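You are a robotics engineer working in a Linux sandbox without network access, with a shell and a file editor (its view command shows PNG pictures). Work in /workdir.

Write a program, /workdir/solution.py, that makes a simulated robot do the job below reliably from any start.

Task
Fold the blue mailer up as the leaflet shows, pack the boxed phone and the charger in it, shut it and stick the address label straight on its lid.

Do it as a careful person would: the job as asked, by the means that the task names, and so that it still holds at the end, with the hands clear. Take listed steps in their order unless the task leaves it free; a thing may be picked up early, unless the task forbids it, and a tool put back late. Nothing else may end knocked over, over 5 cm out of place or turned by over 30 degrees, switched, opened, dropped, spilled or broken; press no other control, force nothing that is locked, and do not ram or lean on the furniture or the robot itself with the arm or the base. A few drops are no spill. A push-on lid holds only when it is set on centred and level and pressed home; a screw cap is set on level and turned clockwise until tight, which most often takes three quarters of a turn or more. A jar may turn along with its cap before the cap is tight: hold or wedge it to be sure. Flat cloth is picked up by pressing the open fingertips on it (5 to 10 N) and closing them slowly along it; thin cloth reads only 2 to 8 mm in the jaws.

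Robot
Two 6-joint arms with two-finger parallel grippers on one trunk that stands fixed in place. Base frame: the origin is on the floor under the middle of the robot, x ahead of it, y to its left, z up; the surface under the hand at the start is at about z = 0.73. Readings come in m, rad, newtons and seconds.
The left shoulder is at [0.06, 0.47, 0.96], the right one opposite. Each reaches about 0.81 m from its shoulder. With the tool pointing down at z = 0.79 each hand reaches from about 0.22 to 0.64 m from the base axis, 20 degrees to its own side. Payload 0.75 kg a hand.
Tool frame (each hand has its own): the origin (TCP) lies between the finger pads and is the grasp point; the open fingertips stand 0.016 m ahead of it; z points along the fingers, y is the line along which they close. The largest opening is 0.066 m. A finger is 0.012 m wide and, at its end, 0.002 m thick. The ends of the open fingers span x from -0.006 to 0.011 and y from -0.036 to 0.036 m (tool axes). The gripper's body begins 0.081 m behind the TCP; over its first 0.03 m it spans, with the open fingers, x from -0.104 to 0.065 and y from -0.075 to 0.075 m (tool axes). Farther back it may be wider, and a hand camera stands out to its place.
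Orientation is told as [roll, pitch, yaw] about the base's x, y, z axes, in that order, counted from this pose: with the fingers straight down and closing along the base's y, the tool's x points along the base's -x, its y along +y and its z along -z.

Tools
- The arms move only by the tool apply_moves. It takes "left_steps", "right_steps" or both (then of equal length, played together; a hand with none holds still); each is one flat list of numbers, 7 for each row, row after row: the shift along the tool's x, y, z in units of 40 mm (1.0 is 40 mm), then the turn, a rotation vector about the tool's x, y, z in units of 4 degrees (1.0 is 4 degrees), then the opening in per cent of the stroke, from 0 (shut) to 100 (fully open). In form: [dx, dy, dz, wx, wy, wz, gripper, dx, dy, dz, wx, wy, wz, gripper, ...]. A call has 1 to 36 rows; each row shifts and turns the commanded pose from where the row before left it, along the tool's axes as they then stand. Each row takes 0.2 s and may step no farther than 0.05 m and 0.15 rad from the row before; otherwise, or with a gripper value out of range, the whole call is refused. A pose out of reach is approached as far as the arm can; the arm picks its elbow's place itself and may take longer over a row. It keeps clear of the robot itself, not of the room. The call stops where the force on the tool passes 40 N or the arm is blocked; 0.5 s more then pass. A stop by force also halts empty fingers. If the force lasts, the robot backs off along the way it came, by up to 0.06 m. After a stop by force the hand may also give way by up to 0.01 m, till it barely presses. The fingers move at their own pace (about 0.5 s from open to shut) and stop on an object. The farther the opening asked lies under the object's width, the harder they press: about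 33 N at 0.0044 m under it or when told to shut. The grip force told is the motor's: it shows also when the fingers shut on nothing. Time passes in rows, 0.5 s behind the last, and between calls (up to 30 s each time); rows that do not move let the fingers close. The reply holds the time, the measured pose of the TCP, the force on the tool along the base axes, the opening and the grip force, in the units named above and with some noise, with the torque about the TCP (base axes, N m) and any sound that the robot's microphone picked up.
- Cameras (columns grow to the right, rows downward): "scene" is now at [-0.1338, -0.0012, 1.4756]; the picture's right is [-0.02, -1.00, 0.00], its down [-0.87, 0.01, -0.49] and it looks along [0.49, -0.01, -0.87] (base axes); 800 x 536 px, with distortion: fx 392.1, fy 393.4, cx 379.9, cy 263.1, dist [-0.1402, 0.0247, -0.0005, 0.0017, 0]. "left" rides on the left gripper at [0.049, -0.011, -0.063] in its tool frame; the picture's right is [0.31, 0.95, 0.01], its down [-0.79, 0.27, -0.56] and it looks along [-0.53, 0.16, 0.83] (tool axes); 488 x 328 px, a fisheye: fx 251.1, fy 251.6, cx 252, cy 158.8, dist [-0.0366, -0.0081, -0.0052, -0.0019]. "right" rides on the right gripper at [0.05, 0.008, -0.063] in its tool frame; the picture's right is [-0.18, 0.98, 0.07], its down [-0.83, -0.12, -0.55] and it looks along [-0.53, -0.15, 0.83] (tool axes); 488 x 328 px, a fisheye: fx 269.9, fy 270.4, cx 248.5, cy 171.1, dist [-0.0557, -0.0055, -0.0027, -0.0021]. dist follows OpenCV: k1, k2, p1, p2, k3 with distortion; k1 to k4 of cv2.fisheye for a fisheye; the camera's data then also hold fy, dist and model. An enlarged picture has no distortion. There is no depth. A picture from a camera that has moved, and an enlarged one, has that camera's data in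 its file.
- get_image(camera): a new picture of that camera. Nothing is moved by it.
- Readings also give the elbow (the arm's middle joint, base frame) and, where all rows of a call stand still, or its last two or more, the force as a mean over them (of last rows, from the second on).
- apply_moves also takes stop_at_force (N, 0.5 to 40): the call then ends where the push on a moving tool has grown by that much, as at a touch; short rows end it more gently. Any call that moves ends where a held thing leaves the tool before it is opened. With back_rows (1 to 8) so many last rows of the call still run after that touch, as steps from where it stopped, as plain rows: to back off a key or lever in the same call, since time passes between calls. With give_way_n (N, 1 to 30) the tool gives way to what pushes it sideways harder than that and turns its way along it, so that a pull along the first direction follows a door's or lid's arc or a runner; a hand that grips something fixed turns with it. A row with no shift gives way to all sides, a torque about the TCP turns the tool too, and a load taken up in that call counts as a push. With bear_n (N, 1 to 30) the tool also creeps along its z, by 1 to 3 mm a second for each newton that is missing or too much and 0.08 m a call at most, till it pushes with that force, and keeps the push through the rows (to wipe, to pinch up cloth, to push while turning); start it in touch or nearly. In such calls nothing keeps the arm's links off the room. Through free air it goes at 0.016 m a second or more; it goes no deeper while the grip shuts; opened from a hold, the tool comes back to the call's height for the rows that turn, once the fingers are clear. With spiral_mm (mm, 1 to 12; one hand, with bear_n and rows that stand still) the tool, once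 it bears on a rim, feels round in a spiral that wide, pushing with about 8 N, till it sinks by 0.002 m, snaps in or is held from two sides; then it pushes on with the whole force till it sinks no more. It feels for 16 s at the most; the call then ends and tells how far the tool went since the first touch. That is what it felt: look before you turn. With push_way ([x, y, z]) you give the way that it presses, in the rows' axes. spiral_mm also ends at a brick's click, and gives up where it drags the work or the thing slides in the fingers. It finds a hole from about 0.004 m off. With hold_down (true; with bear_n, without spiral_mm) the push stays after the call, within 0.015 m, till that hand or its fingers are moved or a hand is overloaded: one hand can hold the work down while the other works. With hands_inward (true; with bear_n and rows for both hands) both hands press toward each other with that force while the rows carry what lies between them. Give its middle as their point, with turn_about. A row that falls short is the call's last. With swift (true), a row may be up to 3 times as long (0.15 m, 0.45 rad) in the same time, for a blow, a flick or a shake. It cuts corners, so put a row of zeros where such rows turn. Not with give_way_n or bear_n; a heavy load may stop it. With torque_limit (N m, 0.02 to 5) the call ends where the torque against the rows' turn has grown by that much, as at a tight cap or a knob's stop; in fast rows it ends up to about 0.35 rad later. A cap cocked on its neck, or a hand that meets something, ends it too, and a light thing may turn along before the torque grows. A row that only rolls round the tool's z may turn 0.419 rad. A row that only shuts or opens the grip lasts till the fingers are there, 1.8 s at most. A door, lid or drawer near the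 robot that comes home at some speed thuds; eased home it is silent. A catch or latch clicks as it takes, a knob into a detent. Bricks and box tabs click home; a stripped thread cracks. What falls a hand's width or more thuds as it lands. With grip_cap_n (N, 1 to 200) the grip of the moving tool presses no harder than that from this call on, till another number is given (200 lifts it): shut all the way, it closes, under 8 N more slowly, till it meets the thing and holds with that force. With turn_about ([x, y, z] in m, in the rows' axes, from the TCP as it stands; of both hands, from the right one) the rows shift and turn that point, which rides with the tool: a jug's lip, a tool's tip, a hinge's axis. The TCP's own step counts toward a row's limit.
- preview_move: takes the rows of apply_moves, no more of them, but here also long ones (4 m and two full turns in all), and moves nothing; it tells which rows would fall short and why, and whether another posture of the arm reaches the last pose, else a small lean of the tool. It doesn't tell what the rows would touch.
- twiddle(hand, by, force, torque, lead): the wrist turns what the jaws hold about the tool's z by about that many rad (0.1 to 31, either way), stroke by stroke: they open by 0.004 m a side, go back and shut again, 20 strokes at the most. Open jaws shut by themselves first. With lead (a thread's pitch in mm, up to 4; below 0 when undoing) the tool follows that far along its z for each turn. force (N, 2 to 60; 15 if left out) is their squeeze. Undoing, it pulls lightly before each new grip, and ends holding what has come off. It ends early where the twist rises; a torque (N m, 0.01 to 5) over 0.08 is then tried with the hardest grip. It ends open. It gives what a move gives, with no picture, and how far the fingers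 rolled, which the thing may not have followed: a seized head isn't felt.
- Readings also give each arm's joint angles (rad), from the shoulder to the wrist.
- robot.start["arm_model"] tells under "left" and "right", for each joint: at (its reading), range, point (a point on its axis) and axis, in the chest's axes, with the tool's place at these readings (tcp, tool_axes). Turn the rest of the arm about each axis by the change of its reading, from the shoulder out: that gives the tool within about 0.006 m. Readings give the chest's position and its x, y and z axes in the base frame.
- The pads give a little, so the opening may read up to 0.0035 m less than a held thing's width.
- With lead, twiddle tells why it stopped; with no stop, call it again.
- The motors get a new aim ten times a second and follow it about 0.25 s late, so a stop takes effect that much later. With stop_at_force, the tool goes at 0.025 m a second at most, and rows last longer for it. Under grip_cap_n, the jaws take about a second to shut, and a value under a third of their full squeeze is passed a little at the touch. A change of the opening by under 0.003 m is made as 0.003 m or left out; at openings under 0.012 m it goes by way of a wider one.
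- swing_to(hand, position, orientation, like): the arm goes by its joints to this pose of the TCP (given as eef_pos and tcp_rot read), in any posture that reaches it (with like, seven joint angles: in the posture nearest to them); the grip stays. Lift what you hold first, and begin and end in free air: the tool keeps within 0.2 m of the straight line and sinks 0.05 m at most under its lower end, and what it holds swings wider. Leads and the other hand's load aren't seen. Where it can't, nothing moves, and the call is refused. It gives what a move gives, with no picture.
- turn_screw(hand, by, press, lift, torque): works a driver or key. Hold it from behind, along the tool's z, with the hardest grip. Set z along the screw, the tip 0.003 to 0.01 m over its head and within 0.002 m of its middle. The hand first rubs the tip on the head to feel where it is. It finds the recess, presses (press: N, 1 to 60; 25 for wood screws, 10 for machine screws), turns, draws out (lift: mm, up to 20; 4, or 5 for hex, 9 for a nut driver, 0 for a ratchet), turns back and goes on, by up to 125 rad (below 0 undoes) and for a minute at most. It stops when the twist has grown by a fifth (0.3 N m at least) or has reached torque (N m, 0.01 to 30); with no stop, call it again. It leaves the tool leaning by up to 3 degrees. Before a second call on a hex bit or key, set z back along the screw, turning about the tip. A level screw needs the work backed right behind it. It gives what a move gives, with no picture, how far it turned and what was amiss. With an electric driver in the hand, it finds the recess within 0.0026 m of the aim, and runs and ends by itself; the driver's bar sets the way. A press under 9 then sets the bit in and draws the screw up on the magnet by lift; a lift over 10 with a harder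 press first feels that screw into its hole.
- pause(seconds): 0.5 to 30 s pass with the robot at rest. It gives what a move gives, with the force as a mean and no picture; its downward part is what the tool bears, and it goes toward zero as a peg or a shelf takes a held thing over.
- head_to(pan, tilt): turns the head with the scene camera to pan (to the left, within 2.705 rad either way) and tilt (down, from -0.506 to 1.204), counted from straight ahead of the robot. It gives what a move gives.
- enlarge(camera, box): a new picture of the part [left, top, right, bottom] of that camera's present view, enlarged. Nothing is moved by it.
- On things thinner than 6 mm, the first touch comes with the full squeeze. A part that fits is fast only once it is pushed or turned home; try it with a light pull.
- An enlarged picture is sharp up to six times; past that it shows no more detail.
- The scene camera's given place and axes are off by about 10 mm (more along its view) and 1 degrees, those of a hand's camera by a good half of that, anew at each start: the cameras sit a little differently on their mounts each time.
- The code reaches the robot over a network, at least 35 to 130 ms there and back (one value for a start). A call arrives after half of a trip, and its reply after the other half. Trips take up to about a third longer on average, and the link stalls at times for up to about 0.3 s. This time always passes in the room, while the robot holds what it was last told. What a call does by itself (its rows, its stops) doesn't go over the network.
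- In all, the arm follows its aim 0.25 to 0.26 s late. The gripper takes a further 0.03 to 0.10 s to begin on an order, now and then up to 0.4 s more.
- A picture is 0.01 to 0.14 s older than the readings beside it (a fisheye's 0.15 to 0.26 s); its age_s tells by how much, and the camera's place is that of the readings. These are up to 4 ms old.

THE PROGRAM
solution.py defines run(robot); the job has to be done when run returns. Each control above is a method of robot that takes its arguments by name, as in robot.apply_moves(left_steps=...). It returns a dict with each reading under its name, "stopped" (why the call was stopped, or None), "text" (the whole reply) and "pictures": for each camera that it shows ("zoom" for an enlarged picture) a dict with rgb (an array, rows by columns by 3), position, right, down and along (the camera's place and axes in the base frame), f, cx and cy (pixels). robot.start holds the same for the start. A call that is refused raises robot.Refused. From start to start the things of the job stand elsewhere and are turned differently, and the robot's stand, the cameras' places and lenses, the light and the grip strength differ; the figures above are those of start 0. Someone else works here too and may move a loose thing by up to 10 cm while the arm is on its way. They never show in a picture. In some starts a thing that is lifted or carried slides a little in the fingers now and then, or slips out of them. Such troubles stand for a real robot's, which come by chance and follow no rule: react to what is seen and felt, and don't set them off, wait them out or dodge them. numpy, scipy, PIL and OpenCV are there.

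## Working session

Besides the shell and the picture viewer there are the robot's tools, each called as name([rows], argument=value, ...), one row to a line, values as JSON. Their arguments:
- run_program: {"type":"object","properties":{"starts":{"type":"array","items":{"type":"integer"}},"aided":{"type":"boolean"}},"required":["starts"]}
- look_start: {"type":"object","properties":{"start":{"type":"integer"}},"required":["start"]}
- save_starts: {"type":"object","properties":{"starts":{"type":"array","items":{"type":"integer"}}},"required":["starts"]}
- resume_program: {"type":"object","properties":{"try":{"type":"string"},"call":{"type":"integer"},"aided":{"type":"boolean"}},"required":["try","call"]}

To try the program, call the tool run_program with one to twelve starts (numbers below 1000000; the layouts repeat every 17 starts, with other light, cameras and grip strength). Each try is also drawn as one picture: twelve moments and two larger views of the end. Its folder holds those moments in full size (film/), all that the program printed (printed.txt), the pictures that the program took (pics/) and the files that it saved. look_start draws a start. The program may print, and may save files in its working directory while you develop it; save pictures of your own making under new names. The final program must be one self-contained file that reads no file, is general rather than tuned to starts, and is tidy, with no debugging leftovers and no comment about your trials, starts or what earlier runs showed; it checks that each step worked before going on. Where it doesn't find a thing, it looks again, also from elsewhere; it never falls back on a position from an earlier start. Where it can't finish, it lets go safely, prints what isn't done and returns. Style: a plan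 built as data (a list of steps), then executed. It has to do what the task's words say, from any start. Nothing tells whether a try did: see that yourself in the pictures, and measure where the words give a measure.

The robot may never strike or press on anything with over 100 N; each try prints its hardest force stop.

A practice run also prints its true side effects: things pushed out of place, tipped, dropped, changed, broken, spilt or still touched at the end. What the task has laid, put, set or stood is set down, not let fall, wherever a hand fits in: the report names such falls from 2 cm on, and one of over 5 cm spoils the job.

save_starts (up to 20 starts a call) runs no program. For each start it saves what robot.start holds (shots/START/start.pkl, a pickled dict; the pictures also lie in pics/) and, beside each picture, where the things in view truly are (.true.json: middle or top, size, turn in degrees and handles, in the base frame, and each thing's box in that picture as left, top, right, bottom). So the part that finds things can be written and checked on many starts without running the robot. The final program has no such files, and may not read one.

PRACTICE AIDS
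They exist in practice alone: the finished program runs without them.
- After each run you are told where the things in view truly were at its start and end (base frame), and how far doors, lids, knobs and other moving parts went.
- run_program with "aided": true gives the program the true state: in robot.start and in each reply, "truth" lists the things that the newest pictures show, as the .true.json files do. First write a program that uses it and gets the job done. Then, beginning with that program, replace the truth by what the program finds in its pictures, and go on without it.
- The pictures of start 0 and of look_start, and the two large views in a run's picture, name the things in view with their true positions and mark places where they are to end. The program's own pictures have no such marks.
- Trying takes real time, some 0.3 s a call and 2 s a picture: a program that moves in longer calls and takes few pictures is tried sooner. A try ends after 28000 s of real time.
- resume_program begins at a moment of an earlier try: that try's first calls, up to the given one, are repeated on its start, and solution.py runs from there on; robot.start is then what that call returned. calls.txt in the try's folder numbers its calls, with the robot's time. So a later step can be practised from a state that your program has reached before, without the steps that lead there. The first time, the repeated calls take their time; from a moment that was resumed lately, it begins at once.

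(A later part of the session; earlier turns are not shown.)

```bash
cd /workdir && cat src/h_job.py
```

```text
# The job

MIRROR = np.diag([1.0, -1.0, 1.0, 1.0])
LID_TOP = 60.5
NEAREST = 0.285


class Hands:
    """Simple moves at the mailer. They are written for the left hand and mirrored for the right one."""

    def __init__(self, body):
        self.body = body
        self.box = None
        self.angles = {name: 0.0 for name in PANELS}
        self.things = {}
        self.grips = {}
        self.spins = {hand: 150 for hand in HANDS}

    def at(self, hand, tip, axes, opening=0, finger=0, force=(0, 0, 0), on=np.eye(4), frame=None):
        """An aim for one fingertip (finger is 1 or -1), or for the middle between the two."""
        frame = self.box if frame is None else frame
        point = mm(2, finger * opening / 2, 16)
        T, force = on @ pose(axes, mm(*tip) - axes @ point), np.array(force, float)
        if hand == "right":
            T, point, force = MIRROR @ T @ MIRROR, point * [1, -1, 1], force * [1, -1, 1]
        return Aim(frame @ T, frame[:3, :3] @ force, point, opening / 1000)

    def play(self, paths, step=30, **options):
        self.body.move(paths, step=step / 1000, **options)

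    def go(self, hand, *aims, **options):
        self.play({hand: aims}, **options)

    def wait(self, seconds):
        self.body.call("pause", seconds=seconds)

    def gripped(self, hand, what, low=1, high=4):
        width = 1000 * self.body.reply[hand + "_grip_width"]
        if not low <= width <= high:
            raise Trouble(f"the {hand} hand has no hold on the {what}")
        return width

    def miss(self, hand):
        goal = self.body.arms[hand].goal
        return apply(self.body.where(hand), goal.at) - apply(goal.T, goal.at)

    def let_go(self, hand, way=(0, 0, 60)):
        T = self.body.arms[hand].goal.T
        self.go(hand, Aim(T), Aim(pose(p=self.box[:3, :3] @ (mm(*way) * [1, SIDE[hand], 1])) @ T), step=20)

    def release(self, hand, opening=20):
        """Unload the hand, open it and draw it back along its fingers."""
        T = self.body.arms[hand].goal.T
        self.grips.pop(hand, None)
        self.go(hand, Aim(T), Aim(T, opening=opening / 1000), rest=2, step=5, grip_cap_n=200)
        self.go(hand, Aim(T @ pose(p=mm(0, 0, -70))), step=20)

    def rest_aim(self, hand):
        return self.at(hand, (-20, 215, 135), lean(80, 15, np.clip(self.spins[hand], 35, 225)), 20)

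    def park(self, **spins):
        """Bring the named hands to rest beside the mailer, then give them these spins."""
        for hand in spins.keys() & self.grips.keys():
            self.release(hand)
        paths = {hand: [self.rest_aim(hand)] for hand in spins}
        self.spins.update(spins)
        paths = {hand: path + [self.rest_aim(hand)] for hand, path in paths.items()
                 if not np.allclose(self.rest_aim(hand).T, self.body.arms[hand].goal.T, atol=0.03)}
        if paths:
            self.play(paths)
        for arm in self.body.arms.values():
            arm.adrift |= any(np.linalg.norm(self.miss(hand)) > 0.0045 for hand in spins)
        for hand in spins:
            if self.body.arms[hand].adrift:
                self.body.swing(hand, self.rest_aim(hand).T)

    def park_free_hands(self):
        self.park(**{hand: self.spins[hand] for hand in HANDS if hand not in self.grips})

    def hold_down(self, hand, x, y, axes, force=20):
        def tips(z, force=0):
            return self.at(hand, (x, y, z), axes, force=(0, 0, -force))

        self.go(hand, tips(75), tips(9))
        self.go(hand, tips(3), tips(2, force), step=4)

    def hold_front(self, hand):
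        def jaws(z, opening, force=0):
            return self.at(hand, (-52, 45 + 0.33 * z, z), lean(90, 18, 270), opening, force=(0, 0, -force))

        self.park(**{hand: 240})
        self.go(hand, jaws(85, 40), jaws(22, 26), step=20)
        self.go(hand, jaws(22, 8), jaws(22, 0), jaws(22, 0), jaws(22, 0), jaws(22, 0, 14), step=5)
        self.grips[hand] = "front"
        self.gripped(hand, "front wall")

    def on_side(self, hand, z, opening=0, force=0, roll=0):
        return self.at(hand, (-5 - 0.16 * z, 90, z), tilted(-12.5, roll, 180), opening, force=(0, 0, -force))

    def hold_side(self, hand):
        """Hold the mailer by its finished side wall, else by the two ears."""
        if self.grips.get(hand) == "side":
            return
        if self.angles[hand + " inner"] > 170:
            self.park(**{hand: 180})
            self.go(hand, self.on_side(hand, 85, 30), self.on_side(hand, 20, 26), step=20)
            self.go(hand, *[self.on_side(hand, 20)] * 4, self.on_side(hand, 20, 0, 10))
            self.gripped(hand, "side wall", 6, 11)
        else:
            self.clamp_ears(hand)
        self.grips[hand] = "side"

    def on_ears(self, hand, z, opening, force=0):
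        return self.at(hand, (11 - 0.1 * z, 89.5, z), tilted(-26, 0, 0), opening, force=(0, 0, -force))

    def clamp_ears(self, hand):
        """Stand on the floor astride the ears, and shut on them while the other hand keeps the back wall upright."""
        other, lid = OTHER[hand], self.angles["lid"]
        self.park(left=0, right=0)
        self.go(hand, self.on_ears(hand, 85, 40), self.on_ears(hand, 10, 40), step=20)
        self.go(hand, self.on_ears(hand, 4, 40, 12), step=4)
        self.pinch_wing(other, 35)
        self.go(other, *[self.on_wing(other, -lid / 4.5, back, lid + 2, 35) for back in span(self.angles["back"], 88, 12)],
                step=8)
        self.angles.update(back=88)
        self.go(hand, *[self.on_ears(hand, 8, opening) for opening in (40, 20, 8, 8, 8)], self.on_ears(hand, 4, 8, 12), step=4)
        self.go(hand, self.on_ears(hand, 4, 0, 12), rest=3)
        self.gripped(hand, "ears")

    def on_wing(self, hand, wing, back, lid, rise=0):
        return self.at(hand, (176, 110, 1.5), turn(EZ, -rise) @ lean(90, 90, 0),
                       on=panel_pose("left wing", {"left wing": wing, "back": back, "lid": lid}))

    def pinch_wing(self, hand, rise=0):
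        """Take the lid's wing from the side; near the table the hand comes from above to keep its rail clear."""
        back, lid, wing = self.angles["back"], self.angles["lid"], self.angles[hand + " wing"]
        slope = np.interp(back + lid, [15, 36, 60, 75], [40, 25, 10, 0])
        place = spot("left wing", {"back": back, "lid": lid, "left wing": wing}, (176, 108, 1.5))[0]
        axes = panel_pose("left wing", {"back": back, "lid": lid, "left wing": slope})[:3, :3]
        axes = axes @ turn(EZ, -rise) @ lean(90, 90, 0)
        self.go(hand, self.at(hand, (90, 200, 125), lean(65, 25, 15), 44), self.at(hand, place - 55 * axes[:, 2], axes, 44))
        self.go(hand, self.at(hand, place, axes, 44), step=15)
        self.go(hand, self.on_wing(hand, slope, back, lid, rise), rest=3, step=3)
        self.grips[hand] = "wing"
        self.gripped(hand, "wing")

    def on_flap(self, hand, lid, flap, opening=0, off=0, force=0):
        return self.at(hand, (242.5 + 0.14 * off, 57 + off, 1.5), turn(EZ, -8) @ lean(90, 90, 0), opening,
                       force=(0, 0, -force), on=panel_pose("flap", {"back": 90, "lid": lid, "flap": flap}))

    def hold_flap(self, hand):
        if self.grips.get(hand) == "flap":
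            return
        now = self.angles["lid"], self.angles["flap"]
        opening = 18 if self.angles[hand + " wing"] > 45 else 36
        self.park(**{hand: 240 - 0.8 * now[1]})
        self.go(hand, self.at(hand, (30, 185, 180), lean(75, 50, self.spins[hand]), opening),
                self.on_flap(hand, *now, opening, 55), self.on_flap(hand, *now, opening), step=20)
        self.go(hand, self.on_flap(hand, *now), rest=3)
        self.grips[hand] = "flap"
        self.gripped(hand, "tuck flap")

    def bend(self, hand, lid, flap, force=0):
        """With the tuck flap in the hand, bring the lid and the flap to these angles."""
        now = np.array([self.angles["lid"], self.angles["flap"]])
        way = np.linspace(now, (lid, flap), 2 + int(np.abs(now - (lid, flap)).max() / 20))
        self.angles.update(lid=lid, flap=flap)
        self.go(hand, *[self.on_flap(hand, *angles, force=force) for angles in way[1:]], step=12)

    def carry(self, hands, goal, pull=0):
        """Take the mailer, as these hands hold it, along the table."""
        paths = {}
        for hand in hands:
            aim = self.body.arms[hand].goal
            T = goal @ inv(self.box) @ aim.T
            force = aim.force + pull * unit(T[:3, 3] - aim.T[:3, 3])
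            paths[hand] = [Aim(aim.T, force, aim.at), Aim(T, force, aim.at), Aim(T, aim.force, aim.at)]
        self.play(paths, step=8)
        self.box = goal

    def drag(self, goal):
        """Move the blank by pressing on its two flat sides; a hand that is short of reach leans outward."""
        def tips(hand, out, z, force=0, frame=None):
            x, back = (40, 12) if self.angles["back"] < 15 else (20, 0)
            return self.at(hand, (x, 123, z), tilted(back, out, 90), force=(0, 0, -force), frame=frame)

        def room(hand, out):
            return min(8, *joint_room(hand, [tips(hand, out, z, 0, T).T for T in (self.box, goal) for z in (0, 80)]))

        leans = [(hand, max((6, 14, 22, 30), key=lambda out: room(hand, out))) for hand in HANDS]
        self.park(left=90, right=90)
        self.play({hand: [tips(hand, out, 80), tips(hand, out, 9)] for hand, out in leans})
        self.play({hand: [tips(hand, out, 3), tips(hand, out, 2, 10)] for hand, out in leans}, step=4)
        self.carry(HANDS, goal, 7.5)
        self.play({hand: [tips(hand, out, 3), tips(hand, out, 80)] for hand, out in leans}, step=20)

    def shove(self, goal):
        """Move the mailer between both hands, by the outside of its side walls."""
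        def tips(*places):
            return {hand: [self.at(hand, (0, y, z), tilted(0, 38, 120), 40, force=(0, -force, 0)) for y, z, force in places]
                    for hand in HANDS}

        self.park(left=120, right=120)
        self.play(tips((130, 90, 0), (122, 28, 0)), step=20)
        self.play(tips((102, 28, 0), (102, 28, 5)), step=5)
        self.carry(HANDS, goal)
        self.play(tips((102, 28, 0), (122, 28, 0), (130, 90, 0)), step=10)

    def move_mailer(self, goal):
        if self.angles["flap"] > 45:
            self.shove(goal)
        elif self.angles["right inner"] > 170:
            self.park(left=self.spins["left"])
            self.hold_side("right")
            self.carry(["right"], goal)
        elif self.angles["front"] > 70:
            self.park(right=self.spins["right"])
            self.hold_front("left")
            self.carry(["left"], goal)
            self.release("left", 24)
        else:
            self.drag(goal)


class Folder(Hands):
    """The folds. Card springs back by about half, so each one is bent well past square and held there."""

    # For each angle of an ear: the hand's lean backward and outward, its spin and its opening.
    EAR_HAND = {"back": np.array([(0, -2, 26, 265, 62), (20, -4, 26, 262, 57), (40, -5, 24, 255, 50),
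                                  (60, -7, 20, 250, 38), (80, -14, 13, 246, 22), (100, -17, 8, 240, 8),
                                  (120, -21, 3, 238, 0), (140, -25, 2, 236, 0), (160, -29, 2, 238, 0)]),
                "front": np.array([(0, -3, 12, 240, 0), (90, -11, 10, 240, 0), (160, -3, 12, 240, 0)])}

    def prise(self, edge, azimuth, sway, spin, top, gap):
        """Pin the card behind a crease with one finger, and tip the panel's edge up with the other."""
        out = turn(EZ, azimuth)[:, 0]
        crease, pin, axes = np.cross(out, EZ), np.array([*edge, 0.0]) - (66 - gap) * out, lean(azimuth + 90, sway, spin)
        inner = -np.sign(axes[:, 1] @ out)

        def jaws(angle, z, force=0, width=66, opening=None):
            aim = self.at("left", pin + z * EZ, turn(crease, angle) @ axes, width, inner, (0, 0, -force))
            aim.opening = (width if opening is None else opening) / 1000
            return aim

        self.go("left", jaws(-3, 70), jaws(-3, 11), grip={"left": STROKE})
        self.go("left", jaws(-3, 5), jaws(-3, 4, 14), step=4)
        self.go("left", *[jaws(angle, 3, 15, 57, 54) for angle in (-3, -3, -3, *span(-3, 1, 0.3))], grip={"left": 0.054},
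                grip_cap_n=9)
        self.go("left", *[jaws(angle, 3, 15, 58, 0) for angle in (1, top)], grip={"left": 0}, step=5, grip_cap_n=13)
        width = self.gripped("left", "card's edge", 42, 64)
        self.go("left", jaws(7, 3, 6, width, 0), step=5)  # A leaning fingertip would jam in the crease.
        self.go("left", jaws(7, 3), jaws(7, 4), jaws(4, 8), jaws(0, 20), grip={"left": STROKE}, step=6, grip_cap_n=200)
        self.go("left", jaws(0, 70))

    def prise_wing(self):
        self.park(left=0, right=240)
        self.go("left", self.at("left", (120, 140, 100), lean(180, 15, 0), 20))
        self.prise((166, 131.8), 90, 30, 0, 25, 5)

    def prise_front(self):
        self.park(left=240, right=240)
        self.prise((-110, 40), 180, -10, 270, 34, 3.5)

    def raise_back(self):
        """Scoop up the lifted wing and swing the lid and the back wall up by it."""
        def scoop(y, z, opening=36):
            return self.at("left", (176, y, z), lean(90, 45, 0), opening, -1)

        self.park(left=0, right=240)
        self.hold_down("right", -10, 55, lean(90, 15, 250))
        if self.angles["back"] > 12:
            self.pinch_wing("left")
        else:
            self.go("left", scoop(150, 60), scoop(142, 9))
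            self.go("left", scoop(136, 3), scoop(120, 3), step=8)
            self.go("left", scoop(104, 16, 30), self.on_wing("left", 40, 0, 0), step=6, rest=3)
            self.gripped("left", "wing")
        self.swing_back(75, 6)
        self.let_go("right", (-20, 30, 60))
        self.park(right=240)
        self.swing_back(116, 6)
        self.wait(4)
        self.swing_back(58, 0)
        self.release("left", 40)

    def swing_back(self, back, lid):
        way = span(self.angles["back"], back, 15)[1:]
        wings = np.interp(way, [15, 30, 45, 75, 90, 142], [40, 35, 20, 0, 0, -18])
        self.angles.update({"back": back, "left wing": wings[-1]})
        self.go("left", *[self.on_wing("left", wing, angle, lid) for wing, angle in zip(wings, way)], step=12)

    def fold_front(self):
        def finger(angle, push=1):
            axes = turn(EY, -3) @ lean(90, np.interp(angle, [30, 100], [10, 25]), 270)
            place, normal = spot("front", {"front": angle}, (-110 if angle < 90 and push else -95, 42, 0))
            force = 8 * normal
            if angle < 90 and push:
                place, force = place - 15 * EZ, 6 * normal + [3 * normal[2], 0, -2 * normal[0] * normal[2]]
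            return self.at("left", place, axes, np.interp(angle, [35, 95], [66, 30]) if push else 30, 1, push * force)

        start = self.angles["front"]
        x, y, z = spot("front", self.angles, (-110, 42, 0))[0]
        upright = turn(EY, -3) @ lean(90, 10, 270)
        self.park(left=240, right=240)
        self.hold_down("right", 35, 12, lean(90, 30, 270))
< truncated lines 308-366 >
...nt"] = 90
        self.fold_ear(hand, "front", 164)
        self.release(OTHER[hand])

    def crease_side(self, hand):
        """Hold the outer wall down and tip the mailer over it."""
        def tipped(angle, force):
            R = turn(EX, -SIDE[hand] * angle)
            T = self.box @ pose(R, crease - R @ crease) @ inv(self.box) @ hold.T
            return Aim(T, (0, 0, -force), apply(inv(T) @ self.box, crease))

        other, crease = OTHER[hand], mm(0, 93.4 * SIDE[hand], 0)
        self.hold_side(other)
        hold = self.body.arms[other].goal
        self.park(**{hand: 180})
        self.hold_down(hand, -20, 145, tilted(-4, 14, 180), 14)
        self.go(other, tipped(0, 0), tipped(17, 4), tipped(34, 4), step=12, rest=20)
        self.go(other, tipped(17, 0), tipped(6, 0), step=12)
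        self.let_go(hand, (0, 20, 70))
        self.go(other, tipped(0, 0), hold, step=12)

    def raise_side(self, hand):
        """Scoop up the side's lifted edge with the lower of the open fingers."""
        def scoop(angle, reach, up=0):
            place = spot("left outer", {"left outer": angle}, (-20, 215.1 - reach, 0))[0]
            return self.at(hand, place + up * EZ, lean(86, np.interp(angle, [10, 60], [42, 28]), 180), 66, 1)

        self.hold_side(OTHER[hand])
        self.park(**{hand: 180})
        self.go(hand, scoop(0, -10, 70), scoop(0, -8, 14))
        self.go(hand, scoop(0, -3, 4), scoop(2, 12), step=5)
        self.angles[hand + " outer"] = 40
        self.go(hand, *[scoop(angle, 16) for angle in span(15, 88, 15)], step=10, rest=8)
        self.go(hand, scoop(65, 16), scoop(48, 14), scoop(34, 10), scoop(32, -14), scoop(32, -14, 45), step=12)

    def roll_side(self, hand):
        """Push the outer wall upright, roll the inner wall over the ears and work its tab into the slot."""
        def pushing(outer, force=2, off=0, up=0):
            axes = lean(86, np.interp(outer + roll, [50, 85], [42, 22]), 180)
            place, _ = touching("left inner", {"left outer": outer, "left inner": roll}, (-20, 171), axes)
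            return self.at(hand, place + off * EY - up * axes[:, 2], axes, 0, -1, (0, -force, 0))

        def rolling(angle):
            place, normal = spot("left inner", {"left outer": 90, "left inner": angle},
                                 (angle / 15 - 20, np.interp(angle, [25, 50, 100, 150], [177, 181, 183, 199]), 0))
            back, out = (np.interp(angle, [30, 65, 90, 130], keys) for keys in ([1, 1, -2, -12], [22, 22, 18, 0]))
            reach = (np.interp(angle, [30, 75, 95], [112, 103, 96]) - place[1]) / np.cos(np.radians(out))
            return self.at(hand, place + np.interp(angle, [20, 90], [2, 0]) * EY, tilted(back, out, 180), reach, -1,
                           4 * normal - [0, 2, 2 * (angle > 100)])

        self.hold_side(OTHER[hand])
        self.park(**{hand: 180})
        outer, roll = self.angles[hand + " outer"], self.angles[hand + " inner"]
        self.go(hand, pushing(outer, 0, 16, 70), pushing(outer, 0, 14), step=20)
        self.angles.update({hand + " outer": 90, hand + " inner": 180})
        self.go(hand, *map(pushing, span(outer, 85, 12)), *map(rolling, span(roll + 25, 175, 13)), step=6)
        self.go(hand, self.on_side(hand, 20, 24), self.on_side(hand, 11, 24, 3), step=3)
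        clicks = self.body.clicks
        self.go(hand, self.on_side(hand, 12), step=3, rest=4)
        self.gripped(hand, "rolled wall", 6, 12)
        for _ in range(3):
            caught = self.body.clicks > clicks
            self.go(hand, *[self.on_side(hand, 16, 0, 20, roll) for roll in (-10, -10, -10, 0)], step=3)
            if caught:
                break
        self.release(hand, 24)
        self.go(hand, *[self.at(hand, (-10, 88.5, z), tilted(-8, 5, 210), 2, force=(0, 0, -force))
                        for z, force in ((80, 0), (62, 0), (61, 16), (61, 16), (61, 16), (62, 0), (80, 0))], step=6)

    def open_lid_wide(self):
        """Bend the lid back, out of the way of the side walls and of the things that go in."""
        self.clamp_ears("right")
        self.go("right", self.on_ears("right", 4, 0, 19))
        way = span(self.angles["lid"], -70, 15)[1:]
        self.angles.update(back=80, lid=-35)
        self.go("left", *[self.on_wing("left", -lid / 4.5, 88, lid, 35) for lid in way], step=12)
        self.wait(4)
        self.go("left", *[self.on_wing("left", -lid / 4.5, 88, lid, 35) for lid in (-52, -35)], step=12)
        self.release("left", 40)
        self.release("right")

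    def fold_flap(self):
        self.park(right=180)
        self.hold_flap("left")
        self.bend("left", 0, self.angles["flap"], 6)
        self.bend("left", 0, 138, 6)
        self.wait(8)
        self.bend("left", 0, 75, 6)

    def fold_wing(self, hand):
        def finger(angle, force=3, off=0, out=0):
            axes = lean(np.interp(angle, [0, 60, 150], [75, 90, 108]), 72, 180)
            place, normal = touching("left wing", {"back": 90, "left wing": angle}, (165, 122), axes)
            return self.at(hand, place - off * normal - out * axes[:, 2], axes, force=force * normal)

        start = self.angles[hand + " wing"]
        self.hold_flap(OTHER[hand])
        if hand in self.grips:
            self.release(hand)
        else:
            self.park(**{hand: 180})
        self.bend(OTHER[hand], 0, 75, 6)
        self.go(hand, self.at(hand, (45, 195, 150), lean(75, 72, 180)), finger(start, 0, 14, 50), finger(start, 0, 14))
        self.go(hand, *map(finger, span(start, 155, 20)), step=8)
        self.wait(4)
        self.angles[hand + " wing"], self.spins[hand] = 90, 180
        self.go(hand, finger(135, 0), finger(110, 0), finger(90, 0), finger(90, 0, 0, 40), step=12)

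    def on_lid(self, hand, lid, reach, y, axes, force=0, off=0):
        place, normal = spot("lid", {"back": 90, "lid": lid}, (110.4 + reach, y, -off))
        return self.at(hand, place, axes, force=force * normal)

    def shut_lid(self):
        """The right hand leads the lid down while the left one pushes the tuck flap in behind the front wall."""
        def lead(lid, force=3.5, off=1):
            return self.on_lid("right", lid, 50, 4, tilted(20, 54, 175), force, off)

        def tuck(lid, flap, off=0, up=0):
            axes = tilted(-18, 14, 195)
            place, normal = touching("flap", {"back": 90, "lid": lid, "flap": flap},
                                     (np.interp(lid, [54, 66], [252, 241]), 0), axes)
            return self.at("left", place - off * normal + up * EZ, axes, force=5 * normal * (off == 0))

        if self.angles["lid"] < 40:
            self.hold_flap("left")
            self.park(right=180)
            self.bend("left", 48, 78)
        else:
            self.park(left=180, right=180)
        lid, flap = self.angles["lid"], self.angles["flap"]
        self.go("right", self.at("right", (30, 130, 150), tilted(10, 40, 180)), lead(lid, 0, 40), lead(lid, 0, 9))
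        self.go("right", lead(lid), step=3)
        if "left" in self.grips:
            self.release("left", 16)
        self.angles.update(lid=53)
        self.go("right", lead(53), step=3)
        self.go("left", self.at("left", (-70, 120, 120), lean(70, 40, 160)), tuck(53, flap, 14, 10))
        self.go("left", *[tuck(53, angle) for angle in span(flap, 116, 14)], step=4)
        self.angles.update(lid=66, flap=104)
        self.play({"left": [tuck(59, 116), tuck(66, 112)], "right": [lead(59), lead(67)]}, step=3)
        self.go("left", tuck(66, 100, 3), tuck(66, 100, 16, 25), self.at("left", (-65, 60, 135), tilted(0, 15, 180)), step=20)
        self.angles.update(lid=85, flap=93)
        self.go("right", lead(76), lead(85), step=3)
        self.press_lid()
        self.go("right", lead(85, 0), lead(85, 0, 13), step=3)
        self.let_go("right", (0, 20, 40))
        self.spins.update(left=180)
        self.park(right=180)
        self.wait(10)
        self.leave_lid()

    def press_lid(self):
        self.go("left", *[self.on_lid("left", 90, 80, 45, tilted(0, 15, 180), 0, off) for off in (50, 16)])
        self.go("left", self.on_lid("left", 90, 80, 45, tilted(0, 15, 180), 5), step=3, rest=2)

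    def leave_lid(self):
        self.go("left", *[self.on_lid("left", 90, 80, 45, tilted(0, 15, 180), 0, off) for off in (0, 8)], step=2)
        self.let_go("left", (0, 20, 50))


class Packer(Folder):
    """Handles the phone, the charger and the label."""

    LABEL_PLACE = pose(p=mm(1, -16, LID_TOP))
    DEEPEST = 18  # Any lower, the fingers would wedge between the walls as they let go of the phone.

    def reaching(self, place):
        """The left hand's lean at a place on the table: away from the robot close by, toward the shoulder far off."""
        x, y, _ = shoulder("left") - place
        if place[0] < NEAREST:
            return 0, 12
        return np.degrees(np.arctan2(y, x)), np.degrees(np.arcsin(np.clip((np.hypot(x, y) - 0.56) / 0.215, 0, 0.6)))

    def slide(self, name, goal):
        """Press two fingertips on a thing and slide it over the table."""
        def tips(place, z, force=(0, 0, 0), opening=24):
            azimuth, tilt = max(map(self.reaching, (self.things[name].T[:3, 3], goal)), key=lambda needed: needed[1])
            return self.at("left", (0, 0, z), lean(azimuth, tilt, 100), opening, force=force, frame=pose(p=place))

        start = self.close_in("left", name, lambda thing: [tips(thing.T[:3, 3], z, opening=66) for z in (90, 45)]).T[:3, 3]
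        force = 4 * unit(goal - start) - 9 * EZ
        self.go("left", tips(start, 25), tips(start, 8))
        self.go("left", tips(start, 0), tips(start, 0, -9 * EZ), step=4)
        self.go("left", tips(start, 0, force), tips(goal, 0, force), tips(goal, 0, -9 * EZ), step=8)
        self.go("left", tips(goal, 0), tips(goal, 90), step=20)

    def pick(self, name):
        def jaws(thing, z, opening=66):
            self.spins["left"] += np.degrees(wrap(2 * (yaw_of(thing.T) - np.radians(self.spins["left"])))) / 2
            return self.at("left", (0, 0, z), lean(0, 0, self.spins["left"]), opening,
                           frame=pose(p=[*thing.T[:2, 3], self.box[2, 3]]))

        def approach(thing):
            self.spins["left"] = 150
            return jaws(thing, 110), jaws(thing, 55)

        thing = self.close_in("left", name, approach)
        self.go("left", jaws(thing, 40), jaws(thing, 24), step=7, rest=1)
        thing = thing._replace(T=pose(p=-self.miss("left")) @ thing.T)
        self.go("left", jaws(thing, 22), jaws(thing, 7), step=5, rest=1)
        if self.miss("left")[2] > 0.006:
            raise Trouble(f"a finger has landed on the {name}")
        self.go("left", jaws(thing, 7, 0), grip={"left": 0}, grip_cap_n=20, rest=6)
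        width = self.gripped("left", name, 1000 * thing.size[1] - 9, 1000 * thing.size[1] + 5)
        self.grips["left"] = name
        self.go("left", jaws(thing, 40, 0), step=10, carrying=True)
        return width

    def pack(self, name, level):
        """Lay a thing lengthwise in the middle of the mailer, on what lies there up to this level."""
        def jaws(x, y, z, opening=0):
            return self.at("left", (x, y, z), lean(0, 0, 90), opening)

        self.park(left=90, right=self.spins["right"])
        width = self.pick(name)
        self.spins["left"] = 90
        self.go("left", jaws(-15, 205, 45), jaws(-10, 185, 90), jaws(-2, 0, 90), step=20, carrying=True)
        y, z = -self.slipped(80) if name == PHONE else 0, max(level + 7, self.DEEPEST)
        self.go("left", jaws(-2, y, 90), jaws(-1, y, z + 20), step=15, carrying=True)
        self.go("left", jaws(-1, y, z), step=4, rest=1)
        self.gripped("left", name, width - 3, width + 3)
        self.go("left", jaws(-1, y, z, width + 4), grip={"left": (width + 4) / 1000}, grip_cap_n=200, rest=2)
        self.grips.pop("left", None)
        self.go("left", jaws(-1, y, z + 10, width + 4), jaws(-1, y, z + 24, width + 10), step=4)
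        self.go("left", jaws(-4, y, 90, width + 10))

    def on_label(self, frame, azimuth, dip, opening=0, off=0, up=0):
        """An aim at the label's near right corner, which overhangs the feeder."""
        return self.at("right", np.array([-30, 19, up]) + off * turn(EZ, azimuth)[:, 0],
                       lean(azimuth, 90 - dip, azimuth + 90), opening, frame=frame)

    def peel(self):
        """Take the label off its feeder, and tell from which direction it is held."""
        def way_to(label):
            def room(way):
                aim = self.on_label(label.T, *way, 20, 20)
                return min(0.012, PLATFORM.clearance(apply(aim.T, wireframe(hand_parts("right", 0.02)))).min())

            return max([(109, 12), (106, 20), (103, 28), (101, 35), (98, 42)], key=room)

        label = self.close_in("right", LABEL, lambda label: [self.on_label(label.T, 100, 40, 20, 30, 60),
                                                             self.on_label(label.T, *way_to(label), 20, 25)])
        frame, way = label.T, way_to(label)
        self.go("right", self.on_label(frame, *way, 20), step=5, rest=1)
        self.go("right", self.on_label(frame, *way), step=4, rest=4)
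        self.grips["right"] = LABEL
        self.go("right", self.on_label(frame, *way, up=40), step=2.5)
        self.go("right", self.on_label(frame, *way, up=70))
        return way[0]

    def on_print(self, y, z, force=0, opening=40):
        return self.at("left", (0, y, z), tilted(0, 12, 90), opening, force=(0, 0, -force), on=self.LABEL_PLACE)

    def lay_label(self):
        """The left hand keeps the lid down while the label's edge lands, then pins that edge."""
        self.park(left=90, right=190)
        azimuth = self.peel()
        frame = self.box @ self.LABEL_PLACE
        self.go("right", self.on_label(frame, azimuth, 15, up=70), self.on_label(frame, azimuth, 15, up=45), step=20)
        frame = self.straightened(frame, azimuth)
        self.go("left", self.on_print(55, 60), self.on_print(55, 10))
        self.go("left", self.on_print(55, 0, 5), step=4)
        self.go("right", self.on_label(frame, azimuth, 15, up=40), self.on_label(frame, azimuth, 15, up=12), step=3)
        self.go("left", self.on_print(55, 0), self.on_print(50, 14), self.on_print(18, 14), self.on_print(18, 0),
                self.on_print(18, 0, 5), step=5)
        self.go("right", self.on_label(frame, azimuth, 15, 10, up=12), rest=3)
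        self.grips.pop("right", None)
        self.go("right", self.on_label(frame, azimuth, 15, 10, 26, 12), step=2)
        self.go("right", self.on_label(frame, 100, 35, 10, 70, 70))
        self.park(right=190)
        self.go("left", self.on_print(18, 0), self.on_print(18, 15), step=5)
        for y, opening in product((0, -20, 20), (20, 60)):
            self.go("left", *[self.on_print(y, z, force, opening)
                              for z, force in ((14, 0), (0, 0), (0, 6), (0, 6), (0, 6), (0, 0), (14, 0))], step=5)
        self.let_go("left")
```

```bash
cd /workdir && sed -n 305,368p src/h_job.py; cat src/i_look.py
```

```text
        upright = turn(EY, -3) @ lean(90, 10, 270)
        self.park(left=240, right=240)
        self.hold_down("right", 35, 12, lean(90, 30, 270))
        self.go("left", self.at("left", (x - 6, y, z + 50), upright, 66, 1),
                self.at("left", (x - 6, y, z + 12), upright, 66, 1))
        self.go("left", self.at("left", (x - 5, y, max(3, z - 15)), upright, 66, 1), step=10)
        self.angles["front"] = 140
        self.go("left", *map(finger, span(max(20, start), 144, 14)), step=6)
        self.wait(14)
        self.angles["front"] = 85
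        self.go("left", *[finger(angle, 0) for angle in (125, 105, 85, 75)], step=10)
        self.let_go("left", (0, 30, 60))
        self.let_go("right", (0, 35, 70))

    def fold_back(self):
        self.park(left=0, right=240)
        self.hold_down("right", -22, 55, lean(90, 15, 250))
        self.pinch_wing("left")
        self.swing_back(83, 6)
        self.let_go("right", (-10, 30, 80))
        self.park(right=240)
        self.swing_back(146, 8)
        self.wait(18)
        self.swing_back(86, 2)
        self.release("left", 40)

    def fold_ear(self, hand, wall, peak):
        def finger(angle, force=3, off=0, up=0):
            *attitude, opening = (np.interp(angle, table[:, 0], column) for column in table.T[1:])
            axes = tilted(*attitude)
            outer = np.sign(axes[0, 1])
            place, normal = touching(ear, {wall: self.angles[wall], ear: angle},
                                     (88 if wall == "back" else -88, np.interp(angle, [20, 60], [127, 124])),
                                     axes, [outer] if opening > 1 else [-1, 1])
            return self.at(hand, place - off * normal - up * axes[:, 2], axes, opening, outer, force * normal)

        ear, table, start = f"left {wall} ear", self.EAR_HAND[wall], self.angles[f"{hand} {wall} ear"]
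        self.go(hand, finger(start, 0, 10, 50), finger(start, 0, 10), step=20)
        self.go(hand, *map(finger, span(start + 15, peak, 20)), step=8)
        self.wait(5)
        self.angles[f"{hand} {wall} ear"] = 90
        self.go(hand, finger(145, 0), finger(120, 0), finger(98, 0), finger(98, 0, 8, 45), step=12)
        self.park(**{hand: 240})

    def fold_back_ear(self, hand):
        """The other hand stands on the floor, and its rail props the lid."""
        def prop(z, force=0, axes=tilted(-13, 10, 262)):
            return self.at(other, (-3 - 0.1 * z, 48 + 0.28 * z, z), axes, force=(0, 0, -force))

        other = OTHER[hand]
        self.park(left=240, right=240)
        self.go(other, self.at(other, (-30, 100, 100), tilted(-13, 10, 262)), prop(80), prop(9), step=20)
        self.go(other, prop(3), prop(2, 20), step=4)
        self.angles["back"] = 63
        self.go(other, prop(2, 20, tilted(9, 16, 280)), step=6)
        self.fold_ear(hand, "back", 170)
        self.go(other, prop(2, 20), prop(3), prop(80), step=15)

    def fold_front_ear(self, hand):
        self.park(**{hand: 240})
        self.hold_front(OTHER[hand])
        self.angles["front"] = 90
        self.fold_ear(hand, "front", 164)
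        self.release(OTHER[hand])


class Looker(Packer):
    """Finds the things in the pictures and checks what the hands have done."""

    VIEWPOINTS = [(50, 150, 170, 0, 10, 180), (70, 150, 115, 0, 25, 180), (20, 170, 110, 90, 5, 140),
                  (40, 140, 130, 180, 25, 100), (80, 150, 105, 0, 0, 80), (40, 150, 120, 180, 25, 30),
                  (0, 140, 110, 30, 30, 90), (0, 130, 120, 100, 15, 200)]

    def __init__(self, body):
        super().__init__(body)
        self.wide = self.other_blue = self.seen = None

    def aside(self, hand):
        return Aim(pose(DOWN, (0.26, 0.42 * SIDE[hand], 0.99)))

    def zoom(self, middle, half):
        pixel = self.wide.project(middle)
        half = np.array([1, 0.67]) * half * self.wide.f[0] / np.linalg.norm(middle - self.wide.T[:3, 3])
        pixel = np.clip(pixel, half, self.wide.size - half)
        return self.body.look("scene", [*pixel - half, *pixel + half])

    def sight_blank(self):
        """The flat blank's rough pose, and the head's picture of it with the rim that shows there."""
        for pan, tilt in ((0, 0.95), (0.25, 0.85), (-0.25, 0.85)):
            self.body.call("head_to", pan=pan, tilt=tilt)
            self.wide = self.body.look("scene")
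            blank, share = find_blank(self.wide, 0.73)
            view = self.zoom(apply(blank, mm(60, 0, 0)), 0.29)
            edges = match_blank(view, blank)
            if share > 0.5 and edges:
                return blank, (view, edges)
        raise Trouble("the flat mailer isn't in sight")

    def survey(self):
        """Find the blank, and calibrate the arms and cameras on pictures of it."""
        body = self.body
        for hand in HANDS:
            body.swing(hand, self.aside(hand).T)
        blank, first = self.sight_blank()
        blank, sightings = calibrate(body, [first], blank)
        middle = flat_pose(np.clip(blank[0, 3], 0.3, 0.36), np.clip(blank[1, 3], -0.05, 0.05), blank[2, 3], 0)
        for *tip, azimuth, tilt, spin in self.VIEWPOINTS:
            self.play({hand: [self.at(hand, tip, lean(azimuth, tilt, spin), 66, frame=middle)] for hand in HANDS}, rest=2)
            for hand in HANDS:
                body.arms[hand].learn_lag(body.reply)
                view = body.look(hand)
                sightings.append((view, match_blank(view, blank)))
        self.play({hand: [self.aside(hand)] for hand in HANDS})
        view = self.zoom(apply(blank, mm(60, 0, 0)), 0.29)
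        blank, sightings = calibrate(body, sightings + [(view, match_blank(view, blank))], blank)
        cameras = [view.camera for view, _ in sightings]
        if cameras.count("scene") < 2 or min(map(cameras.count, HANDS)) < 5:
            raise Trouble("the pictures of the flat mailer don't agree")
        self.box, self.seen, self.wide.T = blank, mailer_state(blank, self.angles), body.camera_pose(self.wide)
        card = cv2.dilate(Shape(self.seen, blank[2, 3], self.wide).silhouette(), disc(3))
        self.other_blue = cv2.dilate(np.uint8((blueness(self.wide.rgb) > 0.1 * self.wide.rgb[..., 2] + 4) & (card == 0)), disc(1))

    def tracker(self):
        pixels = self.wide.project(apply(self.box, card_points(self.angles)))
        view = self.zoom(self.wide.on_plane((pixels.min(0) + pixels.max(0)) / 2, self.box[2, 3])[0], 0.27)
        grid = np.stack(np.meshgrid(*(np.arange(0.5, size, 2) for size in view.size)), -1)
        other_blue = sample(self.other_blue, self.wide.project(apply(view.T, view.rays(grid))).reshape(grid.shape))
        other_blue = (cv2.resize(other_blue, tuple(view.size)) > 0) | cover(view, [self.things[PHONE].points()])
        contents = apply(self.box, cuboid((-35, 35), (-70, 70), (10, 62)))
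        return Tracker(view, self.box[2, 3], view.hidden | cover(view, [PLATFORM_EDGE, contents]), other_blue)

    def see(self, *changed):
        """Find the mailer's pose and the angles of its creases anew."""
        for attempt in range(3):
            if attempt == 2:
                for hand in set(HANDS) - self.grips.keys():
                    self.go(hand, self.aside(hand))
            tracker, expected = self.tracker(), mailer_state(self.box, self.angles)
            state = tracker.fit(self.seen, expected, changed)
            self.box = flat_pose(*state[:2] / 1000, self.box[2, 3], np.radians(state[2]))
            if np.hypot(*(state - expected)[:2]) < 25 and tracker.misfit(state) < 0.035 + 0.02 * attempt:
                self.angles.update(zip(CREASES, state[3:]))
                self.angles.update({hand + " inner": 180 for hand in HANDS if self.angles[hand + " outer"] > 82})
                self.seen = mailer_state(self.box, self.angles)
                return
        raise Trouble("the mailer doesn't look as it should")

    def recognise_near(self, view, name, thing, least=0.6):
        return recognise(view, name, flat_pose(*thing.T[:2, 3], self.box[2, 3], yaw_of(thing.T)), (0.012, 0.012), 10, least)

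    def locate(self, name):
        """Look for a thing beside the mailer: from the head, and failing that from the hand."""
        hand, table = "right" if name == LABEL else "left", pose(p=self.box[2, 3] * EZ)
        area = table @ pose(p=(0.44, 0.27 * SIDE[hand], 0))
        self.go(hand, self.aside(hand))
        thing = recognise(self.zoom(area[:3, 3], 0.33), name, area, (0.25, 0.3), 90, 0.4)
        thing = thing and self.recognise_near(self.zoom(thing.T[:3, 3], 0.12), name, thing)
        for x, y in ((270, 330), (410, 380), (540, 330), (540, 180), (410, 220), (270, 200)):
            if not thing:
                self.go(hand, self.at(hand, (x, y, 170), lean(0, 0, 180), 66, frame=table), rest=2)
                thing = recognise(self.body.look(hand), name, table @ pose(p=mm(x + 20, y * SIDE[hand], 0)), (0.12, 0.15), 90)
        if not thing:
            raise Trouble(f"the {name} isn't in sight")
        self.things[name] = thing

    def clutter(self):
        """Points on the table's left part where other things show, and in the gaps between them."""
        view = self.zoom(np.array([0.44, 0.3, self.box[2, 3]]), 0.33)
        grid = np.stack(np.meshgrid(np.arange(0.25, 0.66, 0.002), np.arange(0.25, 0.56, 0.002), self.box[2, 3]), -1)[:, :, 0]
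        pixels = view.project(grid)
        shades = np.log(sample(cv2.GaussianBlur(view.rgb, (0, 0), 1), pixels) + 10)
        edges = cv2.morphologyEx(shades, cv2.MORPH_GRADIENT, disc(1)).max(2) > 0.11
        known = view.hidden | cover(view, [PLATFORM_EDGE, self.things[PHONE].points(), self.things[CHARGER].points(),
                                           apply(self.box, 1.05 * card_points(self.angles))])
        edges = edges & view.inside(pixels) & (sample(np.uint8(known), pixels) == 0)
        parts = ndimage.label(cv2.dilate(np.uint8(edges), disc(4)))[0] * edges
        edges = cv2.dilate(np.uint8(edges & (np.bincount(parts.ravel())[parts] > 40)), np.ones((25, 1)), anchor=(0, 24))
        edges = cv2.morphologyEx(np.pad(edges, 60), cv2.MORPH_CLOSE, np.ones((1, 61)))[60:-60, 60:-60]
        return grid[::3, ::3][edges[::3, ::3] > 0]

    def close_in(self, hand, name, approach):
        """Bring the hand up to a thing, and anew if the thing has been moved meanwhile."""
        unmoved = False
        for _ in range(5):
            before = self.things[name]
            path = approach(before)
            self.go(hand, *path, rest=2)
            view = self.zoom(before.T[:3, 3], 0.12) if name == LABEL else self.body.look(hand)
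            thing = self.recognise_near(view, name, before, least=0.45)
            if thing or unmoved:
                self.things[name] = thing or before
                return self.things[name]
            self.go(hand, path[0])
            self.locate(name)
            unmoved = np.abs(self.things[name].points() - before.points()).max() < 0.006
        raise Trouble(f"the {name} doesn't stay put")

    def shows(self, name, foot, reach, turn_range):
        """A thing's pose against the expected one, if the head sees it there, though maybe partly hidden."""
        view = self.zoom(apply(foot, LOOKS[name].height * EZ), 0.12)
        thing = recognise(view, name, foot, reach, turn_range, 0.56 if name == CHARGER else 0.42)
        return thing and thing._replace(T=inv(foot) @ thing.T)

    def slipped(self, level):
        """How far (mm) to the left of the mailer's middle the held phone hangs."""
        phone = self.shows(PHONE, self.box @ flat_pose(0, 0, level / 1000, np.pi / 2), (0.04, 0.015), 9)
        return 1000 * phone.T[0, 3] if phone else 0

    def packed(self, name, level):
        return bool(self.shows(name, self.box @ flat_pose(0, 0, level / 1000, np.pi / 2), (0.05, 0.02), 90))

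    def straightened(self, frame, azimuth):
        """Where to aim so that the label comes to lie in this frame, however it sits in the fingers."""
        held = self.body.where("right") @ inv(self.on_label(np.eye(4), azimuth, 0).T)
        pinch, droop = mm(-30, -19, 0), turn(turn(EZ, 40)[:, 1], 8)
        label = self.shows(LABEL, held @ pose(droop, pinch - droop @ (pinch + FEEDER_HEIGHT * EZ)), (0.02, 0.02), 24)
        if not label:
            raise Trouble("the label isn't in the fingers")
        return frame @ inv(flat_pose(*label.T[:2, 3], 0, yaw_of(label.T)))

    def labelled(self):
        label = self.shows(LABEL, self.box @ self.LABEL_PLACE @ pose(p=-FEEDER_HEIGHT * EZ), (0.015, 0.04), 15)
        return bool(label) and abs(yaw_of(label.T)) < np.radians(8)
```

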